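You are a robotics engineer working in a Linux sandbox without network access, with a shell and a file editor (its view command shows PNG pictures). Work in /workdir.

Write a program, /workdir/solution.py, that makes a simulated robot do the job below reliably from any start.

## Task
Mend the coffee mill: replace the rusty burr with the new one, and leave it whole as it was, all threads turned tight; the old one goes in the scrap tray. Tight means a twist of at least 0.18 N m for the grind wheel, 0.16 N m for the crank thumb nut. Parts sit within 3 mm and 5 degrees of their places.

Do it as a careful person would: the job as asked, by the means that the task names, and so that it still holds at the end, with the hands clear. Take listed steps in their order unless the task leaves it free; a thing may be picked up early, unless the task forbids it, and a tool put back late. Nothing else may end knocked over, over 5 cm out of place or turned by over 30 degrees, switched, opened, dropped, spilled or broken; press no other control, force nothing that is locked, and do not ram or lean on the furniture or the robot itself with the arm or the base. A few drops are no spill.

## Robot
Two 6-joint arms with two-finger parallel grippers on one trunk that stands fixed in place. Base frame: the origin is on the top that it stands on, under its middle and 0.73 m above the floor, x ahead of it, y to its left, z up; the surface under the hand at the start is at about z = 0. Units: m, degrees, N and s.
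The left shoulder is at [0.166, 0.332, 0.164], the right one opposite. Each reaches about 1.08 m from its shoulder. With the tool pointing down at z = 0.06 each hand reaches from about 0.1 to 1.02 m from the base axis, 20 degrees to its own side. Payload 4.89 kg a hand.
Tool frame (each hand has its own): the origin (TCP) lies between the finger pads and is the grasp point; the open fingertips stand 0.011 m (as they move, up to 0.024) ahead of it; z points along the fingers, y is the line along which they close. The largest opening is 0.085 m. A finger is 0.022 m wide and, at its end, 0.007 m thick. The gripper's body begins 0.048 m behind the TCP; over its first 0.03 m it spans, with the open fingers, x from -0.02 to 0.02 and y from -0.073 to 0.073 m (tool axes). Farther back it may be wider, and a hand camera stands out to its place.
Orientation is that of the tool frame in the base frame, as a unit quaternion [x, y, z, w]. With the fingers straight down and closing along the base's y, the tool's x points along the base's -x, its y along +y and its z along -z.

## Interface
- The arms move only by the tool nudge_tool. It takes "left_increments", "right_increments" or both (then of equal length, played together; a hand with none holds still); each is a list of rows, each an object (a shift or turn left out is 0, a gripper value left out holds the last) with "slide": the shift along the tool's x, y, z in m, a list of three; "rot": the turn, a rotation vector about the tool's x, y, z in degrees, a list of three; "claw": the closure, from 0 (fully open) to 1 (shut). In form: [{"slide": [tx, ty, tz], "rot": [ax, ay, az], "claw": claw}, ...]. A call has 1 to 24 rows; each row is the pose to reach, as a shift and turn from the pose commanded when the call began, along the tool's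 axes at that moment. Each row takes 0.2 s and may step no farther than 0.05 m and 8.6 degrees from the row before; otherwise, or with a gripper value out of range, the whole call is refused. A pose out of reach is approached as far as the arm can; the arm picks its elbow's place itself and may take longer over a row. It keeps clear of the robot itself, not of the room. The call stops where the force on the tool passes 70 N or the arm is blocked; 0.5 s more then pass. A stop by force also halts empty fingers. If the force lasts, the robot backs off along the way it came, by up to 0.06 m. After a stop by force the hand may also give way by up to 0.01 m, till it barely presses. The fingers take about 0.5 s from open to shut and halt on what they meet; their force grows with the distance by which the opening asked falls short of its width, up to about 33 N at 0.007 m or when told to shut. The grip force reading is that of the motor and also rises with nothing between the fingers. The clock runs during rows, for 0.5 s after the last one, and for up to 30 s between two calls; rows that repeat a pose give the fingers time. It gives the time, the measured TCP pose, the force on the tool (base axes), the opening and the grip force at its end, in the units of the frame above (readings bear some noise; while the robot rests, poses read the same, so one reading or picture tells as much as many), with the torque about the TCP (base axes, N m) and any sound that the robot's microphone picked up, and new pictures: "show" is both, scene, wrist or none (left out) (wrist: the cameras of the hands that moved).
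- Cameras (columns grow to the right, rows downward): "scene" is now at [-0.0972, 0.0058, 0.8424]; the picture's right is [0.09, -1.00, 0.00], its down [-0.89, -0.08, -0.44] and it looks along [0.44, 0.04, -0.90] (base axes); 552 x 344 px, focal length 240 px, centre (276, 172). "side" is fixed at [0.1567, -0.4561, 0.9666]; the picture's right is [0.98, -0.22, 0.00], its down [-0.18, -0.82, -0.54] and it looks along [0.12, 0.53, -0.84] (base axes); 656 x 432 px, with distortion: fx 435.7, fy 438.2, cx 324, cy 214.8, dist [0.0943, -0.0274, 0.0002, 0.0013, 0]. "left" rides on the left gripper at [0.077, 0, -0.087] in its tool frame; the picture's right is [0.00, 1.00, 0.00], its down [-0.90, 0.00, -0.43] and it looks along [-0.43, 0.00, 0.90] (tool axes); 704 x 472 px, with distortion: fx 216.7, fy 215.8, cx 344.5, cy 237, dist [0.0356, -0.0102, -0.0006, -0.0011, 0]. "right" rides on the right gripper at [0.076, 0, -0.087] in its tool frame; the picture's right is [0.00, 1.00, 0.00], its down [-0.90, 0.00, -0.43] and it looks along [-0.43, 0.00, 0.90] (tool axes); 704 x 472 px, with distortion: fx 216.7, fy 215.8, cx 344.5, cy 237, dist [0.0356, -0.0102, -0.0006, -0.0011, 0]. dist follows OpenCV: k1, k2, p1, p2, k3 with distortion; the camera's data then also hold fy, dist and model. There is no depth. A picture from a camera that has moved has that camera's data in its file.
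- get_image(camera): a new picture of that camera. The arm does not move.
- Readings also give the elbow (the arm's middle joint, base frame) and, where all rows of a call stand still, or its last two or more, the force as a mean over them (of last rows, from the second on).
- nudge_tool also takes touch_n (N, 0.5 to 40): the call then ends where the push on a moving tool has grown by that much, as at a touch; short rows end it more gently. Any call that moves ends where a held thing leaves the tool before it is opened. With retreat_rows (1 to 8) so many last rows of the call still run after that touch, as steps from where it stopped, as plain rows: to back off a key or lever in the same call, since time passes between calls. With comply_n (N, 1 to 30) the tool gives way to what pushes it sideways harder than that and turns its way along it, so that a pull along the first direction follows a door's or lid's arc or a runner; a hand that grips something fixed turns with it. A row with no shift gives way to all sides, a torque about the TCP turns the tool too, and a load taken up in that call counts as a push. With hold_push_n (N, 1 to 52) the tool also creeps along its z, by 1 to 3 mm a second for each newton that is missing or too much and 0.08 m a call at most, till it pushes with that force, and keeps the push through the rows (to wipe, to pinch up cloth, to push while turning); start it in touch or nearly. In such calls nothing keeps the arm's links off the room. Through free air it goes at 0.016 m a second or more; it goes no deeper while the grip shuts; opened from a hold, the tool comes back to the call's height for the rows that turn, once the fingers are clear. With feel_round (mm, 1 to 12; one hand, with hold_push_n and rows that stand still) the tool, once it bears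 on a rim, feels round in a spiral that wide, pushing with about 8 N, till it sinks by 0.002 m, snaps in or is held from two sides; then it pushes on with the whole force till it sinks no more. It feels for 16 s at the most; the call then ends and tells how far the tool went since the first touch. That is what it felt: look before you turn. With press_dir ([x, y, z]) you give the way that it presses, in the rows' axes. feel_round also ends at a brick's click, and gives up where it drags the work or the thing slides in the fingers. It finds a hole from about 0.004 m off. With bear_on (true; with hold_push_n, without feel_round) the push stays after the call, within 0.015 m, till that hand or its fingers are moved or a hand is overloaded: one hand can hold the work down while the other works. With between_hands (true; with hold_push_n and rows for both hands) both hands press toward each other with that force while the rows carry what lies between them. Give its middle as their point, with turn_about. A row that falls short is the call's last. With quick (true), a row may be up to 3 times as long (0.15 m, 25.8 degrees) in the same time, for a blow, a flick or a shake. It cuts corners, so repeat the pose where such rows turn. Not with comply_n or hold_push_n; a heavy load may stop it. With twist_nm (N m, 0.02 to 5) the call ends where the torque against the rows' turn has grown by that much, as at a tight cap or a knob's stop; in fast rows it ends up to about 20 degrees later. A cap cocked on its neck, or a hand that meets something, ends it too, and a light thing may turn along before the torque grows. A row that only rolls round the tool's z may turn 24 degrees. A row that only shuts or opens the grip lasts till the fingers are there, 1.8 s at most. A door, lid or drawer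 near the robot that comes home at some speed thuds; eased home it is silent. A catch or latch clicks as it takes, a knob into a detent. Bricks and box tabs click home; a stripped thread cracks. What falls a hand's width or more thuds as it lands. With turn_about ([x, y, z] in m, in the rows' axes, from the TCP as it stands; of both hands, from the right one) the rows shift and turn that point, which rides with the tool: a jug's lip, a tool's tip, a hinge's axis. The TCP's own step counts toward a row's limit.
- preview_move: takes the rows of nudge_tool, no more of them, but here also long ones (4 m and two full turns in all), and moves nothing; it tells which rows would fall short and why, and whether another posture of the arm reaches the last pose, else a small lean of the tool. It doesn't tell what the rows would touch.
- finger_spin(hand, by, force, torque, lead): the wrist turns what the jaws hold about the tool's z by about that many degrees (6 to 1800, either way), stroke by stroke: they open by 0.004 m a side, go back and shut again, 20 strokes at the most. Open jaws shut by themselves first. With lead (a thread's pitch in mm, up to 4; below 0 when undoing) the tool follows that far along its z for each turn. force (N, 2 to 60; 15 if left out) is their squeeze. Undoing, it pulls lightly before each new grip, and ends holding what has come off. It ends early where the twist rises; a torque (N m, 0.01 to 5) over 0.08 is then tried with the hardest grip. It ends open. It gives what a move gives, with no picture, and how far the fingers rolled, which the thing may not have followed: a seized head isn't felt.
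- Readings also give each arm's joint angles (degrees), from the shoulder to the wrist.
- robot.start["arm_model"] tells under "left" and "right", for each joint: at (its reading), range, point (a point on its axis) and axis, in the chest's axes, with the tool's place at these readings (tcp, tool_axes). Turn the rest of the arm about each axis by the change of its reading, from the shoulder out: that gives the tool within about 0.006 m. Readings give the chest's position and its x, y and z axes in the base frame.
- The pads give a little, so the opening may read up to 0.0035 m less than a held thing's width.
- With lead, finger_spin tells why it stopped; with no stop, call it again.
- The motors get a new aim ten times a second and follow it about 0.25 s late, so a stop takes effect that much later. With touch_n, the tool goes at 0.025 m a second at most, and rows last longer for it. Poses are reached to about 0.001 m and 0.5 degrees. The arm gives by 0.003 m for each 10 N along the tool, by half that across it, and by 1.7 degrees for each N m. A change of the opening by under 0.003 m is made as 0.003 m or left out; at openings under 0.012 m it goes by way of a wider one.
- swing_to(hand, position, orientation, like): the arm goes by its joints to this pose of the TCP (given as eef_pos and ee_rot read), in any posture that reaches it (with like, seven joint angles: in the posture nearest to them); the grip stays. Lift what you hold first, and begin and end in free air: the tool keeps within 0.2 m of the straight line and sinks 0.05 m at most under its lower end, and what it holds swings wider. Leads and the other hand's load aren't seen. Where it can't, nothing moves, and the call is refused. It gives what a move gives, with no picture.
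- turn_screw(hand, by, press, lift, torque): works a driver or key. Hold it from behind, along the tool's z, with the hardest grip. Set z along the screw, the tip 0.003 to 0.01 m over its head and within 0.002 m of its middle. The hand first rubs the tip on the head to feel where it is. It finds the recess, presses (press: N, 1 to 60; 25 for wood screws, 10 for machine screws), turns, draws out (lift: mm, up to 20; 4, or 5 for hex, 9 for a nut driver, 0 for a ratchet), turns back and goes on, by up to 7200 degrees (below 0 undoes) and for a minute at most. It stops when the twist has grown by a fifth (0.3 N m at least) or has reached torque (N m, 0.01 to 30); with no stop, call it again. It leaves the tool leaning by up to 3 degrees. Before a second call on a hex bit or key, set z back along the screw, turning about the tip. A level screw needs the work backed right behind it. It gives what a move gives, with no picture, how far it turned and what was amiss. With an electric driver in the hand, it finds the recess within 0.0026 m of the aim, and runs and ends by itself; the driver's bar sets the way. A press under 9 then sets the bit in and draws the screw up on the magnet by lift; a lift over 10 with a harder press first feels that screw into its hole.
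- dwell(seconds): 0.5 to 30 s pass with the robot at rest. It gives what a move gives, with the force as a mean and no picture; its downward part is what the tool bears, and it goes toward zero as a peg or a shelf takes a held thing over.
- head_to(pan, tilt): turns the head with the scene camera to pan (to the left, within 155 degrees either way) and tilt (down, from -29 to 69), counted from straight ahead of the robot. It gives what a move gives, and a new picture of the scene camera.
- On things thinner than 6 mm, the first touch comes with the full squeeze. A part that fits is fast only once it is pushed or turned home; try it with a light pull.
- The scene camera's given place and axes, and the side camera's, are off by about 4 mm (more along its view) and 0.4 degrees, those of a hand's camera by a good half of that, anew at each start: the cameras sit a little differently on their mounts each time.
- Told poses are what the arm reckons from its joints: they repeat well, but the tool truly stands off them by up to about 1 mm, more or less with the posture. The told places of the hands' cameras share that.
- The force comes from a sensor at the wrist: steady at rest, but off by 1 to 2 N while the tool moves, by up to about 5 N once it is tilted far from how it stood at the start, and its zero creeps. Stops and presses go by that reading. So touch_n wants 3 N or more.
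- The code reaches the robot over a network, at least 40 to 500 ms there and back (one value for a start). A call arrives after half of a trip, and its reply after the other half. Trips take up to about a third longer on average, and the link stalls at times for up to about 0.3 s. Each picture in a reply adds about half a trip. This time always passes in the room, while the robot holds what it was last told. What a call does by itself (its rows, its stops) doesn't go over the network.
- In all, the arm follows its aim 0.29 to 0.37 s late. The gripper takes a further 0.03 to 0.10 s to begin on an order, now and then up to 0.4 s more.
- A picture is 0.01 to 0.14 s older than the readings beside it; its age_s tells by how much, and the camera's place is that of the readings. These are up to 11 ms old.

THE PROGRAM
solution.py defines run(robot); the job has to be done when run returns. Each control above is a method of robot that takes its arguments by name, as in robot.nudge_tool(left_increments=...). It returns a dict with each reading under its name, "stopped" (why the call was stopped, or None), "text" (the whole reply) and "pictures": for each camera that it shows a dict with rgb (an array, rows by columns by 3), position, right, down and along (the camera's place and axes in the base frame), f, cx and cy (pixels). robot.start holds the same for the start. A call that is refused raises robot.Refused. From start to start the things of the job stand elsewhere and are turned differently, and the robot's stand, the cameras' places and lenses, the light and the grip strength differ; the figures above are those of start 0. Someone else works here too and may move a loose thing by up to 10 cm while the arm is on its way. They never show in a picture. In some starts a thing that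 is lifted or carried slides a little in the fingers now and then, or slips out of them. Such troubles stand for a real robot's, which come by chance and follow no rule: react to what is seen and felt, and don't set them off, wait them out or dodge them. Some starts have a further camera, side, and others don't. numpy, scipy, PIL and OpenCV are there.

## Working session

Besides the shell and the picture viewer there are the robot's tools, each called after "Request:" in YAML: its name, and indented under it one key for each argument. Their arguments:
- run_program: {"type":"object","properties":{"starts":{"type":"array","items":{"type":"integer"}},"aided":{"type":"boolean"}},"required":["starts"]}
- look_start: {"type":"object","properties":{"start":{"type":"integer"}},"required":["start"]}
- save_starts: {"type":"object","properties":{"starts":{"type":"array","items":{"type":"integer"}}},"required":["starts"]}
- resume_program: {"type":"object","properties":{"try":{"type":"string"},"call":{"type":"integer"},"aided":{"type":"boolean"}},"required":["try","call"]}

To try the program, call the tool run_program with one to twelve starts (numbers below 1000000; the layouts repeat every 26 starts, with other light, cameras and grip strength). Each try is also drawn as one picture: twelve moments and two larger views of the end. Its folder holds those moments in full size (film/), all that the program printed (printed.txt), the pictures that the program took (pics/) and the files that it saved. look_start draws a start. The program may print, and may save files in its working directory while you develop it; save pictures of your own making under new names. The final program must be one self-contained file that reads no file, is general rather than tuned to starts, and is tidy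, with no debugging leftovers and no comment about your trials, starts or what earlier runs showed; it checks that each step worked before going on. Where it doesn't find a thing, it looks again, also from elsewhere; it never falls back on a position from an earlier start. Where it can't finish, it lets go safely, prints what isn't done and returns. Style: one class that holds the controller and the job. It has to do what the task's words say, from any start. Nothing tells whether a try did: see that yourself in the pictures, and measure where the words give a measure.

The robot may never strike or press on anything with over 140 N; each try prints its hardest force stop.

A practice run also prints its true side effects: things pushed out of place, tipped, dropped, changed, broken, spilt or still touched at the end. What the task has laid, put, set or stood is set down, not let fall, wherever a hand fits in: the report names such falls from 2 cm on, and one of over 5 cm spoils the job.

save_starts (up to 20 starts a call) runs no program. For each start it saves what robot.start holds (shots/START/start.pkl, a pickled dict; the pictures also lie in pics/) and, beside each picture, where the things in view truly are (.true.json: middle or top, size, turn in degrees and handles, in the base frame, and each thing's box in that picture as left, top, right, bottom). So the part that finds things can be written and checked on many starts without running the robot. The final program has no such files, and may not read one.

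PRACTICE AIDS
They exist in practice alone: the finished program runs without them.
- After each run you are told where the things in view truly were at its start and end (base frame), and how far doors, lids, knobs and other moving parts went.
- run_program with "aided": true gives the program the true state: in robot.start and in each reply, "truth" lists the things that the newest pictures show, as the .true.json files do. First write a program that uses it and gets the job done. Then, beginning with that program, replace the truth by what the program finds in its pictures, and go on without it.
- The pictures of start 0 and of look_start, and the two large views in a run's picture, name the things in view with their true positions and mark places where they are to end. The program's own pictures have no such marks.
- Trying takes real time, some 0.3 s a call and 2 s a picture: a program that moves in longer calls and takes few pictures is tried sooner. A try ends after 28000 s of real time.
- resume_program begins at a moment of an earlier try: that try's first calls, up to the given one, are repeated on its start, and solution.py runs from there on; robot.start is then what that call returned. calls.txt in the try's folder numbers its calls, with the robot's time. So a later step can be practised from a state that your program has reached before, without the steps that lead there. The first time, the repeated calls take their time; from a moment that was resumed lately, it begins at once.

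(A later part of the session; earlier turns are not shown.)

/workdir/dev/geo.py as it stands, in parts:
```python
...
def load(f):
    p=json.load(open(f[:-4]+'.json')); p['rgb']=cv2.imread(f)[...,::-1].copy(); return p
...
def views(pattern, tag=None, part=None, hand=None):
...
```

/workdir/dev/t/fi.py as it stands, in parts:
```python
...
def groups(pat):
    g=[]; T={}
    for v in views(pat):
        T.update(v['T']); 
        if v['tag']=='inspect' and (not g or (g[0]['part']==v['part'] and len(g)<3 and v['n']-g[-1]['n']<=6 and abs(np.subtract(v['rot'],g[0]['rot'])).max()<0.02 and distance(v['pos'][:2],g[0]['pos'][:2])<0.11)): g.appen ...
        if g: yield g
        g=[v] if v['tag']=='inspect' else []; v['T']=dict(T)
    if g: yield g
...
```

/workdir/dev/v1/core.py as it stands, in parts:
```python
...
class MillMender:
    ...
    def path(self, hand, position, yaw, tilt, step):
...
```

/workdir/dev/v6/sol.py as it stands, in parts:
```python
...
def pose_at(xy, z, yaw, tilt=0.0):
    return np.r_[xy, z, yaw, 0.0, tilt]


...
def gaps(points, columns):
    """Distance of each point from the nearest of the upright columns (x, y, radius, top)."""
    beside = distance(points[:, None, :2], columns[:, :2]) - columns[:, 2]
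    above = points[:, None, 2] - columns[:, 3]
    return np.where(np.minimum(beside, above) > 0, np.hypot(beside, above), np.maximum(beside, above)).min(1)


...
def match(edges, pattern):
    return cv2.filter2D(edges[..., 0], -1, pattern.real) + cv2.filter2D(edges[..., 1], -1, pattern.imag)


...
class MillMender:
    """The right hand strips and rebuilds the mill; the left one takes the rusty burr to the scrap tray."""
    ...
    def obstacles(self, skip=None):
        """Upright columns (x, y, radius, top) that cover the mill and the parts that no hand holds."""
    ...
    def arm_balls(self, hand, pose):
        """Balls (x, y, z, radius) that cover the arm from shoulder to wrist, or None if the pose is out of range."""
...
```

Request:
run_program:
  starts: [194,174,175,176,177,178,179]
  aided: true

```text
start 194: the program ran to its end; ended at 1033 s after 539 calls; force stops 0; side effects: none; picture: runs/046_start194/film.png
truly, at the start (base frame, m): coffee mill body middle [0.175, -0.085, 0.102], turned -128.0 degrees; new burr middle [0.258, -0.265, 0.02], turned -88.0 degrees; mill hopper middle [0.175, -0.085, 0.133], turned -128.0 degrees; lock collar middle [0.175, -0.085, 0.176], turned -128.0 degrees; mill crank middle [0.145, -0.124, 0.203], turned -128.0 degrees; grind wheel middle [0.175, -0.085, 0.168], turned -128.0 degrees; crank thumb nut middle [0.175, -0.085, 0.201], turned -128.0 degrees; rusty burr middle [0.175, -0.085, 0.119], turned -128.0 degrees; cmill scrap top [0.256, 0.449, 0.004], turned -66.0 degrees
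truly, at the end (base frame, m): coffee mill body middle [0.187, -0.089, 0.102], turned -135.0 degrees; new burr middle [0.187, -0.088, 0.119], turned -63.0 degrees; mill hopper middle [0.187, -0.089, 0.133], turned -136.0 degrees; lock collar middle [0.187, -0.089, 0.176], turned -50.0 degrees; mill crank middle [0.153, -0.125, 0.203], turned -134.0 degrees; grind wheel middle [0.187, -0.089, 0.167], turned 137.0 degrees; crank thumb nut middle [0.187, -0.089, 0.201], turned 124.0 degrees; rusty burr middle [0.265, 0.449, 0.02], turned 169.0 degrees; cmill scrap top [0.256, 0.449, 0.004], turned -66.0 degrees; coffee mill drawer middle [0.172, -0.074, 0.028], slid to 0.0 (shut 0.0, open 0.06); blue parts tray middle [0.258, -0.265, 0.006], turned -88.0 degrees
truly, parts that move: coffee mill drawer slides from 0 (shut) to 60 (open) mm: 0 at the start, 0 to 0 on the way, 0 at the end
538 square True -3.1 -> 1.0 calls 41
The mill is mended and the rusty burr is in the scrap tray.

start 174: the program ran to its end; ended at 1011 s after 577 calls; force stops 0; side effects: none; picture: runs/046_start174/film.png
truly, at the start (base frame, m): coffee mill body middle [0.255, -0.187, 0.102], turned -137.0 degrees; new burr middle [0.219, -0.37, 0.02], turned -61.0 degrees; mill hopper middle [0.255, -0.187, 0.133], turned -137.0 degrees; lock collar middle [0.255, -0.187, 0.176], turned -137.0 degrees; mill crank middle [0.219, -0.221, 0.203], turned -137.0 degrees; grind wheel middle [0.255, -0.187, 0.168], turned -137.0 degrees; crank thumb nut middle [0.255, -0.187, 0.201], turned -137.0 degrees; rusty burr middle [0.255, -0.187, 0.119], turned -137.0 degrees; cmill scrap top [0.26, 0.302, 0.004], turned -106.0 degrees; coffee mill leaflet middle [0.643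, -0.126, 0.133], turned -88.0 degrees; coffee mill drawer middle [0.241, -0.172, 0.028], slid to 0.0 (shut 0.0, open 0.06); blue parts tray middle [0.219, -0.37, 0.006], turned -61.0 degrees
truly, at the end (base frame, m): coffee mill body middle [0.266, -0.191, 0.102], turned -132.0 degrees; new burr middle [0.267, -0.191, 0.119], turned -30.0 degrees; mill hopper middle [0.266, -0.191, 0.133], turned -132.0 degrees; lock collar middle [0.267, -0.191, 0.176], turned -46.0 degrees; mill crank middle [0.233, -0.227, 0.203], turned -133.0 degrees; grind wheel middle [0.266, -0.191, 0.167], turned -3.0 degrees; crank thumb nut middle [0.266, -0.191, 0.201], turned 0.0 degrees; rusty burr middle [0.267, 0.298, 0.02], turned 149.0 degrees; cmill scrap top [0.26, 0.302, 0.004], turned -106.0 degrees; coffee mill drawer middle [0.251, -0.177, 0.028], slid to 0.0 (shut 0.0, open 0.06); coffee mill leaflet middle [0.643, -0.126, 0.133], turned -88.0 degrees; blue parts tray middle [0.219, -0.37, 0.006], turned -61.0 degrees
truly, parts that move: coffee mill drawer slides from 0 (shut) to 60 (open) mm: 0 at the start, 0 to 0 on the way, 0 at the end
576 square True -2.5 -> 0.1 calls 83
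The mill is mended and the rusty burr is in the scrap tray.

start 175: the program ran to its end; ended at 918 s after 534 calls; force stops 0; side effects: none; picture: runs/046_start175/film.png
truly, at the start (base frame, m): coffee mill body middle [0.34, -0.202, 0.102], turned -65.0 degrees; new burr middle [0.243, -0.391, 0.02], turned -58.0 degrees; mill hopper middle [0.34, -0.202, 0.133], turned -65.0 degrees; lock collar middle [0.34, -0.202, 0.176], turned -65.0 degrees; mill crank middle [0.361, -0.246, 0.203], turned -65.0 degrees; grind wheel middle [0.34, -0.202, 0.168], turned -65.0 degrees; crank thumb nut middle [0.34, -0.202, 0.201], turned -65.0 degrees; rusty burr middle [0.34, -0.202, 0.119], turned -65.0 degrees; cmill scrap top [0.268, 0.278, 0.004], turned -123.0 degrees
truly, at the end (base frame, m): coffee mill body middle [0.348, -0.202, 0.102], turned -59.0 degrees; new burr middle [0.348, -0.202, 0.119], turned -35.0 degrees; mill hopper middle [0.348, -0.201, 0.133], turned -59.0 degrees; lock collar middle [0.348, -0.202, 0.176], turned -61.0 degrees; mill crank middle [0.372, -0.245, 0.203], turned -62.0 degrees; grind wheel middle [0.348, -0.202, 0.167], turned -143.0 degrees; crank thumb nut middle [0.348, -0.202, 0.201], turned 38.0 degrees; rusty burr middle [0.276, 0.273, 0.02], turned -132.0 degrees; cmill scrap top [0.268, 0.278, 0.004], turned -123.0 degrees; coffee mill drawer middle [0.33, -0.212, 0.028], slid to 0.0 (shut 0.0, open 0.06); coffee mill leaflet middle [0.627, -0.045, 0.133], turned -95.0 degrees; blue parts tray middle [0.243, -0.392, 0.006], turned -58.0 degrees
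truly, parts that move: coffee mill drawer slides from 0 (shut) to 60 (open) mm: 0 at the start, 0 to 0 on the way, 0 at the end
101 LOST collar at [ 0.342 -0.202  0.258] in ['set_down', 'lay_aside']
457 no grip on thumb nut
461 MOVED crank thumb nut [0.261, -0.039, 0.009] -64.0 -> [0.189, -0.082, 0.009] -58.0 tilt 0
533 square True -2.0 -> -2.0 calls 0
The mill is mended and the rusty burr is in the scrap tray.

start 176: the program ran to its end; ended at 1123 s after 583 calls; force stops 0; side effects: none; picture: runs/046_start176/film.png
truly, at the start (base frame, m): coffee mill body middle [0.278, -0.053, 0.102], turned -129.0 degrees; new burr middle [0.212, -0.374, 0.02], turned -114.0 degrees; mill hopper middle [0.278, -0.053, 0.133], turned -129.0 degrees; lock collar middle [0.278, -0.053, 0.176], turned -129.0 degrees; mill crank middle [0.247, -0.092, 0.203], turned -129.0 degrees; grind wheel middle [0.278, -0.053, 0.168], turned -129.0 degrees; crank thumb nut middle [0.278, -0.053, 0.201], turned -129.0 degrees; rusty burr middle [0.278, -0.053, 0.119], turned -129.0 degrees; cmill scrap top [0.232, 0.254, 0.004], turned -56.0 degrees
truly, at the end (base frame, m): coffee mill body middle [0.281, -0.047, 0.102], turned -130.0 degrees; new burr middle [0.281, -0.046, 0.119], turned -75.0 degrees; mill hopper middle [0.281, -0.047, 0.133], turned -130.0 degrees; lock collar middle [0.281, -0.047, 0.176], turned -44.0 degrees; mill crank middle [0.246, -0.081, 0.203], turned -135.0 degrees; grind wheel middle [0.281, -0.047, 0.167], turned 126.0 degrees; crank thumb nut middle [0.281, -0.047, 0.201], turned 0.0 degrees; rusty burr middle [0.241, 0.25, 0.02], turned 130.0 degrees; cmill scrap top [0.232, 0.254, 0.004], turned -56.0 degrees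; coffee mill drawer middle [0.265, -0.033, 0.028], slid to 0.0 (shut 0.0, open 0.06); coffee mill leaflet middle [0.621, -0.057, 0.133], turned -88.0 degrees; scrap tray middle [0.232, 0.254, 0.015], turned -56.0 degrees
truly, parts that move: coffee mill drawer slides from 0 (shut) to 60 (open) mm: 0 at the start, 0 to 0 on the way, 0 at the end
582 square True -3.0 -> -5.3 calls 89
The mill is mended and the rusty burr is in the scrap tray.

start 177: the program ran to its end; ended at 1250 s after 624 calls; force stops 0; side effects: none; picture: runs/046_start177/film.png
truly, at the start (base frame, m): coffee mill body middle [0.362, -0.186, 0.102], turned -63.0 degrees; new burr middle [0.257, -0.402, 0.02], turned -87.0 degrees; mill hopper middle [0.362, -0.186, 0.133], turned -63.0 degrees; lock collar middle [0.362, -0.186, 0.176], turned -63.0 degrees; mill crank middle [0.385, -0.23, 0.203], turned -63.0 degrees; grind wheel middle [0.362, -0.186, 0.168], turned -63.0 degrees; crank thumb nut middle [0.362, -0.186, 0.201], turned -63.0 degrees; rusty burr middle [0.362, -0.186, 0.119], turned -63.0 degrees; cmill scrap top [0.245, 0.327, 0.004], turned -106.0 degrees; coffee mill leaflet middle [0.617, -0.056, 0.133], turned -99.0 degrees; blue parts tray middle [0.257, -0.402, 0.006], turned -87.0 degrees; coffee mill drawer middle [0.344, -0.196, 0.028], slid to 0.0 (shut 0.0, open 0.06)
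truly, at the end (base frame, m): coffee mill body middle [0.368, -0.182, 0.102], turned -62.0 degrees; new burr middle [0.368, -0.182, 0.119], turned -57.0 degrees; mill hopper middle [0.369, -0.182, 0.133], turned -62.0 degrees; lock collar middle [0.368, -0.182, 0.176], turned -66.0 degrees; mill crank middle [0.391, -0.226, 0.203], turned -63.0 degrees; grind wheel middle [0.368, -0.182, 0.167], turned -105.0 degrees; crank thumb nut middle [0.368, -0.182, 0.201], turned 52.0 degrees; rusty burr middle [0.253, 0.323, 0.02], turned -125.0 degrees; cmill scrap top [0.245, 0.327, 0.004], turned -106.0 degrees; coffee mill drawer middle [0.35, -0.192, 0.028], slid to 0.0 (shut 0.0, open 0.06); coffee mill leaflet middle [0.617, -0.056, 0.133], turned -99.0 degrees; blue parts tray middle [0.257, -0.402, 0.006], turned -87.0 degrees
truly, parts that move: coffee mill drawer slides from 0 (shut) to 60 (open) mm: 0 at the start, 0 to 0 on the way, 0 at the end
146 LOST wheel at [ 0.371 -0.024  0.122] in ['set_down', 'lay_aside']
248 MOVED mill hopper [0.44, -0.411, 0.03] -19.0 -> [0.494, -0.41, 0.03] -19.0 tilt 0
299 found hopper at [ 0.494 -0.409] err [0.5 1.1] yaw -0.4 floor -0.000/0.000 tilt 0/0 calls 29
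310 SLID hopper hover inhand [ 0.4  0.6 48.3] (was [ 0.2 -0.1 41.3]) tilt 0 dyaw -3
338 slide_on False calls 28 bottom 0.0050
! 400 wheel take<pick_up<install the right forearm leant on something, up to 8 N
! 401 wheel jaws<take<pick_up the right forearm leant on something, up to 16 N
623 square True -3.3 -> -0.9 calls 41
The mill is mended and the rusty burr is in the scrap tray.

start 178: the program ran to its end; ended at 884 s after 516 calls; force stops 0; side effects: none; picture: runs/046_start178/film.png
truly, at the start (base frame, m): coffee mill body middle [0.348, -0.132, 0.102], turned -141.0 degrees; new burr middle [0.217, -0.363, 0.02], turned -69.0 degrees; mill hopper middle [0.348, -0.132, 0.133], turned -141.0 degrees; lock collar middle [0.348, -0.132, 0.176], turned -141.0 degrees; mill crank middle [0.309, -0.163, 0.203], turned -141.0 degrees; grind wheel middle [0.348, -0.132, 0.168], turned -141.0 degrees; crank thumb nut middle [0.348, -0.132, 0.201], turned -141.0 degrees; rusty burr middle [0.348, -0.132, 0.119], turned -141.0 degrees; cmill scrap top [0.247, 0.353, 0.004], turned -65.0 degrees; coffee mill leaflet middle [0.639, -0.046, 0.133], turned -95.0 degrees; coffee mill drawer middle [0.335, -0.116, 0.028], slid to 0.0 (shut 0.0, open 0.06)
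truly, at the end (base frame, m): coffee mill body middle [0.349, -0.128, 0.102], turned -141.0 degrees; new burr middle [0.349, -0.128, 0.119], turned -44.0 degrees; mill hopper middle [0.349, -0.128, 0.133], turned -140.0 degrees; lock collar middle [0.349, -0.128, 0.176], turned -53.0 degrees; mill crank middle [0.31, -0.158, 0.203], turned -143.0 degrees; grind wheel middle [0.349, -0.128, 0.167], turned 130.0 degrees; crank thumb nut middle [0.349, -0.128, 0.201], turned 116.0 degrees; rusty burr middle [0.257, 0.349, 0.02], turned 160.0 degrees; cmill scrap top [0.247, 0.353, 0.004], turned -65.0 degrees; coffee mill drawer middle [0.336, -0.112, 0.028], slid to 0.0 (shut 0.0, open 0.06); coffee mill leaflet middle [0.639, -0.046, 0.133], turned -95.0 degrees
truly, parts that move: coffee mill drawer slides from 0 (shut) to 60 (open) mm: 0 at the start, 0 to 0 on the way, 0 at the end
374 no grip on collar
379 MOVED lock collar [0.34, 0.07, 0.005] -133.0 -> [0.299, 0.009, 0.005] -135.0 tilt 0
403 found collar at [0.299 0.009] err [0.2 0.3] yaw 0.9 floor 0.000/0.000 tilt 0/0 calls 29
515 square True -1.4 -> -1.4 calls 0
The mill is mended and the rusty burr is in the scrap tray.

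start 179: the program ran to its end; ended at 1141 s after 625 calls; force stops 0; side effects: none; picture: runs/046_start179/film.png
truly, at the start (base frame, m): coffee mill body middle [0.265, 0.165, 0.102], turned -43.0 degrees; new burr middle [0.238, -0.228, 0.02], turned -83.0 degrees; mill hopper middle [0.265, 0.165, 0.133], turned -43.0 degrees; lock collar middle [0.265, 0.165, 0.176], turned -43.0 degrees; mill crank middle [0.301, 0.131, 0.203], turned -43.0 degrees; grind wheel middle [0.265, 0.165, 0.168], turned -43.0 degrees; crank thumb nut middle [0.265, 0.165, 0.201], turned -43.0 degrees; rusty burr middle [0.265, 0.165, 0.119], turned -43.0 degrees; cmill scrap top [0.254, 0.422, 0.004], turned -62.0 degrees; coffee mill leaflet middle [0.628, 0.002, 0.133], turned -82.0 degrees; coffee mill drawer middle [0.251, 0.149, 0.028], slid to 0.0 (shut 0.0, open 0.06)
truly, at the end (base frame, m): coffee mill body middle [0.273, 0.168, 0.102], turned -47.0 degrees; new burr middle [0.273, 0.169, 0.119], turned 174.0 degrees; mill hopper middle [0.273, 0.169, 0.133], turned -47.0 degrees; mill crank middle [0.307, 0.132, 0.203], turned -47.0 degrees; grind wheel middle [0.273, 0.168, 0.167], turned -148.0 degrees; crank thumb nut middle [0.273, 0.168, 0.201], turned 85.0 degrees; rusty burr middle [0.263, 0.422, 0.02], turned 9.0 degrees; cmill scrap top [0.254, 0.422, 0.004], turned -62.0 degrees; coffee mill drawer middle [0.258, 0.154, 0.028], slid to 0.0 (shut 0.0, open 0.06); coffee mill leaflet middle [0.628, 0.002, 0.133], turned -82.0 degrees; scrap tray middle [0.254, 0.422, 0.015], turned -62.0 degrees
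truly, parts that move: coffee mill drawer slides from 0 (shut) to 60 (open) mm: 0 at the start, 0 to 0 on the way, 0 at the end
290 SLID hopper hover inhand [ 0.5  0.3 46.9] (was [ 0.9 -0.2 41.4]) tilt 0 dyaw 4
319 slide_on False calls 29 bottom 0.0036
488 SLID crank hover inhand [1.4 0.7 6.6] (was [0.7 0.4 3.7]) tilt 3 dyaw 0
624 square True -4.5 -> 0.3 calls 44
The mill is mended and the rusty burr is in the scrap tray.
```

```bash
cd /workdir && awk '/square_crank|lead_crank|grip_nut/{f=1} f' runs/046_start176/calls.log | grep -v "view_mill\|let_go\|travel" | cut -c1-135 | sed 's/stopped in row/STOP/; s/thumb nut//' | head -60; echo; grep -B8 -A2 "^400 " runs/046_start177/calls.log | cut -c1-230
```

```text
496 t1000  take<grip_nut<square_crank r [0.2806 -0.0469 0.2194] F[-0.8 0.8 -0.2] M[-0.09 -0.09 0.04] w38.4 j 42 -8 -0 
497 t1002  jaws<take<grip_nut r [0.2807 -0.0469 0.2195] F[-0.6 0.6 -0.3] M[-0.1 -0.15 0.04] w23.6 j 42 -8 -0 
#   gripped inhand [ 1.3 -0.3 18.5] (was [ 1.3 -0.3 18.5]) tilt 0 dyaw 0
499 t1003  square_crank<install r [0.2807 -0.0469 0.2195] F[-1 0 1.9] M[-0.09 -0.15 0.05] w23.6 j 42 -8 -0 
500 t1006  roll<square_crank<install r [0.2793 -0.0467 0.2188] F[-7.5 0.3 3.8] M[-0.12 0.09 -0.01] w22.8 j 41 -8 -90 
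# mill err [0.7 1.1] yaw -0.2 top  / thumb nut
508 t1018 crank take<lead_crank<square_crank r [0.2239 -0.1232 0.2303] F[-0.6 0.2 -0.5] M[-0.03 -0.09 0.01] w41.2 j 38 -24 -24 
509 t1020 crank jaws<take<lead_crank r [0.224 -0.1232 0.2305] F[-1 0.7 -0.1] M[-0.07 -0.2 0.02] w25.6 j 38 -24 -24 
510 t1021  lead_crank<square_crank<install r [0.2234 -0.1227 0.2305] F[0.3 -2.4 2.3] M[-0.05 -0.16 -0.19] w25.6 j 38 -24 -23 
# mill err [0.9 1.1] yaw -0.2 top  / thumb nut
517 t1033  take<grip_nut<square_crank r [0.2809 -0.0469 0.2195] F[-1.3 0.8 -0.6] M[-0.12 -0.18 0.02] w38.8 j 41 -8 -90 
518 t1034  jaws<take<grip_nut r [0.2804 -0.0473 0.2192] F[-1.7 -3.8 -0.2] M[-0.02 -0.15 0.03] w22.8 j 41 -8 -90 
#   gripped inhand [ 0.2 -0.7 17.2] (was [ 0.2 -0.7 17.2]) tilt 0 dyaw 0
520 t1036  screw_on<square_crank<install r [0.2804 -0.0472 0.2192] F[-2.4 -4.4 2.1] M[-0.05 -0.16 0.02] w22.8 j 41 -8 -90 
521 t1038  roll<screw_on<square_crank r [0.2803 -0.0472 0.219] F[-0.9 -0.3 -0.1] M[-0.01 -0.08 -0.08] w22.8 j 41 -8 -51 stoppe
522 t1039  tighten<screw_on<square_crank r [0.2803 -0.0472 0.219] F[-0.9 -0.5 2.2] M[0 -0.07 -0.01] w22.8 j 41 -8 -51 
523 t1040  roll<tighten<screw_on r [0.2803 -0.0472 0.219] F[-1.6 -0.4 2.2] M[-0.01 -0.15 0.16] w22.8 j 41 -8 -49 
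524 t1042  roll<tighten<screw_on r [0.2803 -0.0472 0.219] F[-1.4 0 2] M[-0.05 -0.17 0.16] w22.8 j 41 -8 -47 
525 t1043  roll<tighten<screw_on r [0.2802 -0.0472 0.219] F[-2 -0.2 2.8] M[-0.04 -0.22 0.16] w22.8 j 41 -8 -44 
526 t1044  roll<tighten<screw_on r [0.2802 -0.0472 0.219] F[-1.4 -0.1 2] M[-0.07 -0.15 0.19] w22.8 j 41 -8 -42 
527 t1045  roll<tighten<screw_on r [0.2802 -0.0471 0.219] F[-1 -0.3 2.8] M[-0.05 -0.04 0.19] w22.8 j 41 -8 -39 
528 t1046  roll<tighten<screw_on r [0.2802 -0.0471 0.219] F[-1.2 -0.3 2.1] M[-0.04 -0.12 0.26] w22.8 j 41 -8 -37 
529 t1047  roll<tighten<screw_on r [0.2802 -0.047 0.219] F[-0.5 0 2.4] M[-0.1 -0.05 0.28] w22.8 j 41 -8 -34 
530 t1048  roll<tighten<screw_on r [0.2802 -0.047 0.219] F[-1.2 -0.2 2.6] M[-0.02 -0.16 0.29] w22.8 j 42 -8 -32 
531 t1050  roll<tighten<screw_on r [0.2802 -0.0469 0.219] F[-1.5 0.4 2.1] M[-0.1 -0.2 0.32] w22.8 j 42 -8 -29 
532 t1051  roll<tighten<screw_on r [0.2802 -0.0468 0.2189] F[-1.1 0.4 1.9] M[-0.11 -0.15 0.35] w23.2 j 42 -8 -27 
# screw_on True Mz 0.35 bottom -0.0004
# mill err [0.4 0.7] yaw -0.2 top  / thumb nut
540 t1062  take<grip_nut<square_crank r [0.2813 -0.0463 0.2191] F[-0.7 0.6 0.3] M[-0.07 -0.12 0.01] w38.0 j 42 -8 0 
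541 t1063  jaws<take<grip_nut r [0.2813 -0.0463 0.2194] F[-1.3 1.2 -0.4] M[-0.14 -0.25 0.01] w23.6 j 41 -8 -0 
#   gripped inhand [ 0.6 -0.3 18.4] (was [ 0.6 -0.3 18.4]) tilt 0 dyaw 0
543 t1065  square_crank<install r [0.2813 -0.0463 0.2194] F[-1.8 1 2.4] M[-0.24 -0.23 -0.01] w23.6 j 42 -8 -0 
544 t1068  roll<square_crank<install r [0.2801 -0.0463 0.2197] F[-5.5 -0.8 3] M[0.03 -0.17 -0.02] w23.6 j 41 -8 -90 
# mill err [0.3 0.9] yaw -0.2 top  / thumb nut
552 t1080 crank take<lead_crank<square_crank r [0.2247 -0.1224 0.2302] F[-1.2 0.7 -0.7] M[-0.11 -0.18 0.02] w40.4 j 38 -24 -23 
553 t1081 crank jaws<take<lead_crank r [0.2248 -0.1225 0.2304] F[-0.9 0.2 0] M[-0.15 -0.22 -0.05] w25.6 j 38 -24 -23 
554 t1083  lead_crank<square_crank<install r [0.2243 -0.1223 0.2303] F[2.4 1.7 -0.7] M[-0.12 -0.13 -0.12] w25.6 j 38 -24 -23 
# mill err [0.3 0.8] yaw -0.2 top  / thumb nut
561 t1094  take<grip_nut<square_crank r [0.281 -0.0462 0.2193] F[-1 0.3 -0.4] M[-0.04 -0.14 0.01] w38.8 j 41 -8 -90 
562 t1096  jaws<take<grip_nut r [0.2807 -0.0466 0.2192] F[-2.6 -1.3 -0.7] M[-0.12 -0.1 -0.01] w23.6 j 42 -8 -90 
#   gripped inhand [ 0.5  0.  17.2] (was [ 0.5  0.  17.2]) tilt 0 dyaw 0
564 t1098  screw_on<square_crank<install r [0.2807 -0.0466 0.2192] F[-5.5 -0.2 2] M[-0.14 -0.14 -0.01] w23.6 j 41 -8 -90 
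565 t1102  roll<screw_on<square_crank r [0.2812 -0.0462 0.2189] F[-0.9 0.4 0.3] M[-0.04 -0.13 -0.09] w22.8 j 41 -8 -19 stopped
566 t1103  tighten<screw_on<square_crank r [0.2812 -0.0462 0.2189] F[-0.9 0 2.8] M[-0.05 -0.06 -0.03] w22.8 j 41 -8 -20 
567 t1104  roll<tighten<screw_on r [0.2813 -0.0462 0.2189] F[-0.6 -0.7 1.8] M[0.01 -0.04 0.12] w22.8 j 41 -8 -17 
568 t1105  roll<tighten<screw_on r [0.2813 -0.0462 0.2189] F[-1.4 0 1.9] M[-0.08 -0.19 0.16] w22.8 j 41 -8 -15 
569 t1106  roll<tighten<screw_on r [0.2813 -0.0462 0.2189] F[-0.7 0.4 2] M[-0.12 -0.09 0.16] w22.8 j 41 -8 -12 
570 t1108  roll<tighten<screw_on r [0.2814 -0.0461 0.2188] F[-0.5 -0.4 2.7] M[-0.01 -0.05 0.16] w22.8 j 41 -8 -10 
571 t1109  roll<tighten<screw_on r [0.2814 -0.0461 0.2188] F[-1.2 0.5 1.9] M[-0.17 -0.15 0.18] w22.8 j 41 -8 -8 
572 t1110  roll<tighten<screw_on r [0.2815 -0.0461 0.2188] F[-1.5 -0.6 2.8] M[0.02 -0.22 0.2] w22.8 j 42 -8 -5 
573 t1111  roll<tighten<screw_on r [0.2814 -0.046 0.2185] F[-0.6 0.3 2.4] M[-0.1 -0.1 0.23] w22.8 j 42 -8 -3 
574 t1112  roll<tighten<screw_on r [0.2814 -0.0459 0.2185] F[-0.7 -0.7 2.9] M[0.01 -0.06 0.25] w22.8 j 42 -8 0 
575 t1113  roll<tighten<screw_on r [0.2815 -0.0459 0.2185] F[-1.3 0.1 2.6] M[-0.1 -0.16 0.26] w22.8 j 42 -8 2 
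576 t1114  roll<tighten<screw_on r [0.2815 -0.0459 0.2185] F[-1.2 0.8 3] M[-0.24 -0.11 0.28] w22.8 j 42 -8 5 
577 t1116  roll<tighten<screw_on r [0.2814 -0.046 0.2185] F[2.1 -0.5 1.9] M[-0.03 -0.14 0.34] w23.2 j 42 -8 8 
# screw_on True Mz 0.34 bottom -0.0008
# mill err [0.6 1.1] yaw -0.2 top  / thumb nut
# square True -3.0 -> -5.3 calls 89
583 t1123  withdraw r [0.3202 0.0203 0.3201] F[-1 1 -1] M[-0.16 -0.13 0.02] w60.0 j 44 0 -15 

390 t769 wheel travel<inspect<find r [0.3723 0.0541 0.0965] F[1.6 0.8 -0.1] M[-0.13 0.25 -0.02] w60.5 j 43 18 -6 
393 t772 wheel travel<inspect<find r [0.4569 -0.0177 0.2763] F[1 0.6 -0.1] M[-0.11 0.17 -0.01] w60.5 j 32 8 -18 
394 t775 wheel travel<inspect<find r [0.4561 -0.0173 0.0962] F[0.9 0.7 0] M[-0.12 0.16 -0.01] w60.5 j 32 18 -18 
# inspect wheel [ 0.376 -0.05 ] 0.000 share 0.85/0 c0.66 c0.82 c0.88 -> [ 0.376 -0.05 ]
# found wheel at [ 0.376 -0.05 ] err [0.1 1.2] yaw 0.0 floor 0.000/0.000 tilt 0/0 calls 11
397 t779 wheel travel<take<pick_up r [0.4563 -0.0171 0.276] F[1.2 0.6 -0.3] M[-0.1 0.18 -0.01] w60.5 j 32 8 -18 
398 t783 wheel travel<take<pick_up r [0.3761 -0.0497 0.0695] F[1.1 0.8 0.3] M[-0.15 0.18 0] w48.4 j 34 11 89 
399 t785 wheel travel<take<pick_up r [0.3762 -0.0496 0.0475] F[1.4 0.6 -0.2] M[-0.1 0.2 -0.01] w48.4 j 34 14 89 
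400 t787 wheel take<pick_up<install r [0.3766 -0.0493 0.026] F[1.1 0.8 0.3] M[-0.13 0.19 0] w48.4 j 34 16 89 the right forearm leant on something, up to 8 N
401 t789 wheel jaws<take<pick_up r [0.3763 -0.0496 0.0262] F[0.5 0.2 3.5] M[-0.07 0.16 0] w33.7 j 34 16 89 the right forearm leant on something, up to 16 N
#  wheel gripped inhand [-0.7  0.3 21.2] (was [-0.7  0.3 21.2]) tilt 0 dyaw 0
```

```bash
cd /workdir && python3 - <<'E'
import json,sys,pickle,glob,numpy as np
for d in ('046_start176','046_start174'):
  for l in open('runs/%s/views.jsonl'%d):
    v=json.loads(l); T={t['name']:t for t in v['truth']}
    if v['n']>415 and v['tag']=='measure_mill' and 'mill crank' in T:
        print(v['n'],[(T[n]['yaw'],T[n]['foot_top_z']) if n in T else None for n in ('coffee mill body','mill crank','lock collar','grind wheel','crank thumb nut')],T['mill crank']['tilt'])
sys.path.insert(0,'dev/v6'); from sol import *
st=pickle.load(open(sorted(glob.glob('shots/*/start.pkl'))[0],'rb'))
class R: start=st
m=MillMender(R()); m.table_room=np.full(m.table.shape[:2],0.2)
for l in open('runs/046_start177/views.jsonl'):
    v=json.loads(l); T={t['name']:t for t in v['truth']}
    if 370<v['n']<425 and 'coffee mill body' in T: b=T['coffee mill body']; print(v['n'],b['centre'],b['yaw'])
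m.mill=np.array(b['centre'][:2]); m.mill_yaw=b['yaw']; m.mounted=['new burr','hopper']
pose=pose_at((0.3763,-0.0496),0.026,34-89)
arm=m.arm_balls('right',pose); g=gaps(arm[:,:3],m.obstacles())-arm[:,3]
print(np.c_[arm[:,:3],g][-6:].round(3)); print(st['arm_model']['right'])
E
grep -h "leant" runs/0[34]*/calls.log | cut -c1-170
```

```text
426 [(-130.0, [0.0, 0.204]), (-130.0, [0.173, 0.227]), (-41.0, [0.172, 0.181]), (125.0, [0.163, 0.172]), (-162.0, [0.0, 0.017])] 4
493 [(-130.0, [0.0, 0.204]), (-133.0, [0.181, 0.226]), (-43.0, [0.172, 0.181]), (124.0, [0.163, 0.172]), (-5.0, [0.193, 0.21])] 0
504 [(-130.0, [0.0, 0.204]), (-126.0, [0.181, 0.226]), (-36.0, [0.172, 0.181]), (130.0, [0.163, 0.172]), (59.0, [0.193, 0.21])] 0
514 [(-130.0, [0.0, 0.204]), (-127.0, [0.181, 0.226]), (-36.0, [0.172, 0.181]), (130.0, [0.163, 0.172]), (59.0, [0.193, 0.21])] 0
537 [(-130.0, [0.0, 0.204]), (-135.0, [0.181, 0.226]), (-44.0, [0.172, 0.181]), (124.0, [0.163, 0.172]), (-2.0, [0.193, 0.21])] 0
548 [(-130.0, [0.0, 0.204]), (-126.0, [0.18, 0.226]), (-36.0, [0.172, 0.181]), (133.0, [0.163, 0.172]), (88.0, [0.193, 0.21])] 0
558 [(-130.0, [0.0, 0.204]), (-127.0, [0.18, 0.226]), (-36.0, [0.172, 0.181]), (133.0, [0.163, 0.172]), (88.0, [0.193, 0.21])] 0
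582 [(-130.0, [0.0, 0.204]), (-135.0, [0.181, 0.226]), (-44.0, [0.172, 0.181]), (126.0, [0.163, 0.172]), (0.0, [0.193, 0.21])] 0
428 [(-131.0, [0.0, 0.204]), (-131.0, [0.173, 0.227]), (-41.0, [0.172, 0.181]), (1.0, [0.163, 0.172]), (-132.0, [0.0, 0.017])] 4
493 [(-131.0, [0.0, 0.204]), (-134.0, [0.181, 0.226]), (-43.0, [0.172, 0.181]), (0.0, [0.163, 0.172]), (5.0, [0.193, 0.21])] 0
504 [(-131.0, [0.0, 0.204]), (-133.0, [0.18, 0.226]), (-43.0, [0.172, 0.181]), (0.0, [0.163, 0.172]), (95.0, [0.193, 0.21])] 0
514 [(-133.0, [0.0, 0.204]), (-132.0, [0.18, 0.226]), (-44.0, [0.172, 0.181]), (-1.0, [0.163, 0.172]), (94.0, [0.193, 0.21])] 0
535 [(-133.0, [0.0, 0.204]), (-135.0, [0.181, 0.226]), (-46.0, [0.172, 0.181]), (-3.0, [0.163, 0.172]), (2.0, [0.193, 0.21])] 0
546 [(-132.0, [0.0, 0.204]), (-133.0, [0.18, 0.226]), (-45.0, [0.172, 0.181]), (-2.0, [0.163, 0.172]), (78.0, [0.193, 0.21])] 0
556 [(-132.0, [0.0, 0.204]), (-130.0, [0.18, 0.226]), (-44.0, [0.172, 0.181]), (-2.0, [0.163, 0.172]), (79.0, [0.193, 0.21])] 0
576 [(-132.0, [0.0, 0.204]), (-133.0, [0.181, 0.226]), (-46.0, [0.172, 0.181]), (-3.0, [0.163, 0.172]), (0.0, [0.193, 0.21])] 0
373 [0.364, -0.186, 0.102] -60.0
382 [0.364, -0.186, 0.102] -60.0
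384 [0.364, -0.186, 0.102] -60.0
388 [0.364, -0.186, 0.102] -60.0
391 [0.364, -0.186, 0.102] -60.0
395 [0.364, -0.186, 0.102] -60.0
402 [0.364, -0.186, 0.102] -60.0
408 [0.364, -0.186, 0.102] -60.0
[[ 0.264 -0.284  0.42   0.197]
 [ 0.298 -0.262  0.369  0.133]
 [ 0.332 -0.239  0.319  0.07 ]
 [ 0.367 -0.216  0.268  0.011]
 [ 0.293 -0.105  0.268  0.063]
 [ 0.376 -0.05   0.268  0.085]]
{'at': [43.12, 10.98, 0.0, 68.53, 79.59, 90.02, 42.94], 'range': [[-170.0, 170.0], [-95.0, 112.0], [0.0, 0.0], [2.0, 164.0], [-66.0, 273.0], [-170.0, 170.0], [-175.0, 175.0]], 'point': [[0.06, -0.42, 0.0], [-0.0343, -0.3193, 0.0], [-0.0343, -0.3193, 0.0], [0.1143, -0.3596, 0.4173], [0.3957, -0.0961, 0.4886], [0.3089, -0.0034, 0.4886], [0.382, 0.065, 0.3887]], 'axis': [[0.0, 0.0, 1.0], [-0.6835, 0.73, 0.0], [0.0, 0.0, 0.0], [-0.6835, 0.73, 0.0], [0.6835, -0.73, 0.0], [-0.73, -0.6835, -0.0013], [0.0012, 0.0006, -1.0]], 'slides': [False, False, False, False, False, False, False], 'tcp': [0.3822, 0.0651, 0.2467], 'tool_axes': [[-1.0, -0.003, -0.0012], [-0.003, 1.0, 0.0006], [0.0012, 0.0006, -1.0]]}
519 t932 crank travel<take<lead_crank r [0.1304 -0.109 0.3382] F[0 -0.7 0.1] M[0.1 -0.03 -0.07] w41.2 j 52 -28 -2 the right upper arm leant on something, up to 74 N | sto
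552 t975 crank travel<take<lead_crank r [0.128 -0.1072 0.338] F[-0.2 -0.2 0] M[0.05 -0.04 -0.07] w41.2 j 53 -28 -1 the right upper arm leant on something, up to 69 N | st
400 t787 wheel take<pick_up<install r [0.3766 -0.0493 0.026] F[1.1 0.8 0.3] M[-0.13 0.19 0] w48.4 j 34 16 89 the right forearm leant on something, up to 8 N
401 t789 wheel jaws<take<pick_up r [0.3763 -0.0496 0.0262] F[0.5 0.2 3.5] M[-0.07 0.16 0] w33.7 j 34 16 89 the right forearm leant on something, up to 16 N
```

```bash
cd /workdir && python3 - <<'E'
import glob,re,numpy as np
res={'thumb nut':[],'wheel':[]}; tt={'thumb nut':[],'wheel':[]}
for d in sorted(glob.glob('runs/0[34]*')):
    try: L=open(d+'/calls.log').read().split('\n')
    except Exception: continue
    turned=0; prev=None; first=None
    for l in L:
        m=re.match(r'\d+ t\d+ (thumb nut|wheel) (\S+) r .* M\[(.*?)\] w(\S+) j \S+ \S+ (\S+)(.*)',l)
        if l.startswith('# screw_on') and first is not None and 'True' in l: tt[name].append(round(turned-first)); first=None
        if not m: continue
        name,who,M,w,j,rest=m.groups(); j=float(j)
        if who.startswith('screw_on<fit'): turned=0; first=None
        if who.startswith('roll<screw_on<fit') and prev is not None and j>prev: 
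            turned+=j-prev
            if 'torque' in rest and first is None: first=turned; res[name].append(round(turned-2160))
        if who.startswith('roll<tighten'): turned+=j-prev
        prev=j
for k in res: print(k,sorted(res[k])); print('  tighten',sorted(tt[k]))
E
grep -h "wheel roll<tighten" runs/046_start17[4568]/calls.log | sed 's/.*M\[[^ ]* [^ ]* \([^]]*\)\] w\([^ ]*\).*/\1/' | tr '\n' ' '
```

```text
thumb nut [-4, -3, -2, -1, 1, 2, 2, 2, 3, 3, 3, 4, 4, 5, 5, 5, 5, 5, 7, 7, 7, 8, 8, 9, 9, 10, 11, 11, 12, 12, 13, 18, 19, 242]
  tighten [9, 9, 10, 11, 11, 12, 12, 12, 14, 14, 15, 15, 17, 17, 17, 19, 19, 19, 19, 22, 22, 22, 22, 27, 29, 29, 29, 29, 32, 35, 37, 37, 39, 42]
wheel [-1, -1, -1, -1, 0, 1, 1, 1, 2, 2, 3, 3, 3, 3, 3, 3, 3, 4, 4, 5, 5, 5, 5, 5, 5, 6, 6, 8, 9, 11, 14, 14, 15, 15, 23, 33, 34]
  tighten [1, 2, 2, 2, 4, 4, 4, 4, 4, 4, 4, 4, 4, 5, 5, 6, 7, 7, 7, 7, 7, 7, 7, 7, 7, 7, 7, 9, 9, 14, 17, 17, 19, 20, 20, 22, 22]
0.17 0.36 0.19 0.26 0.31 0.28 0.33 0.34 
```

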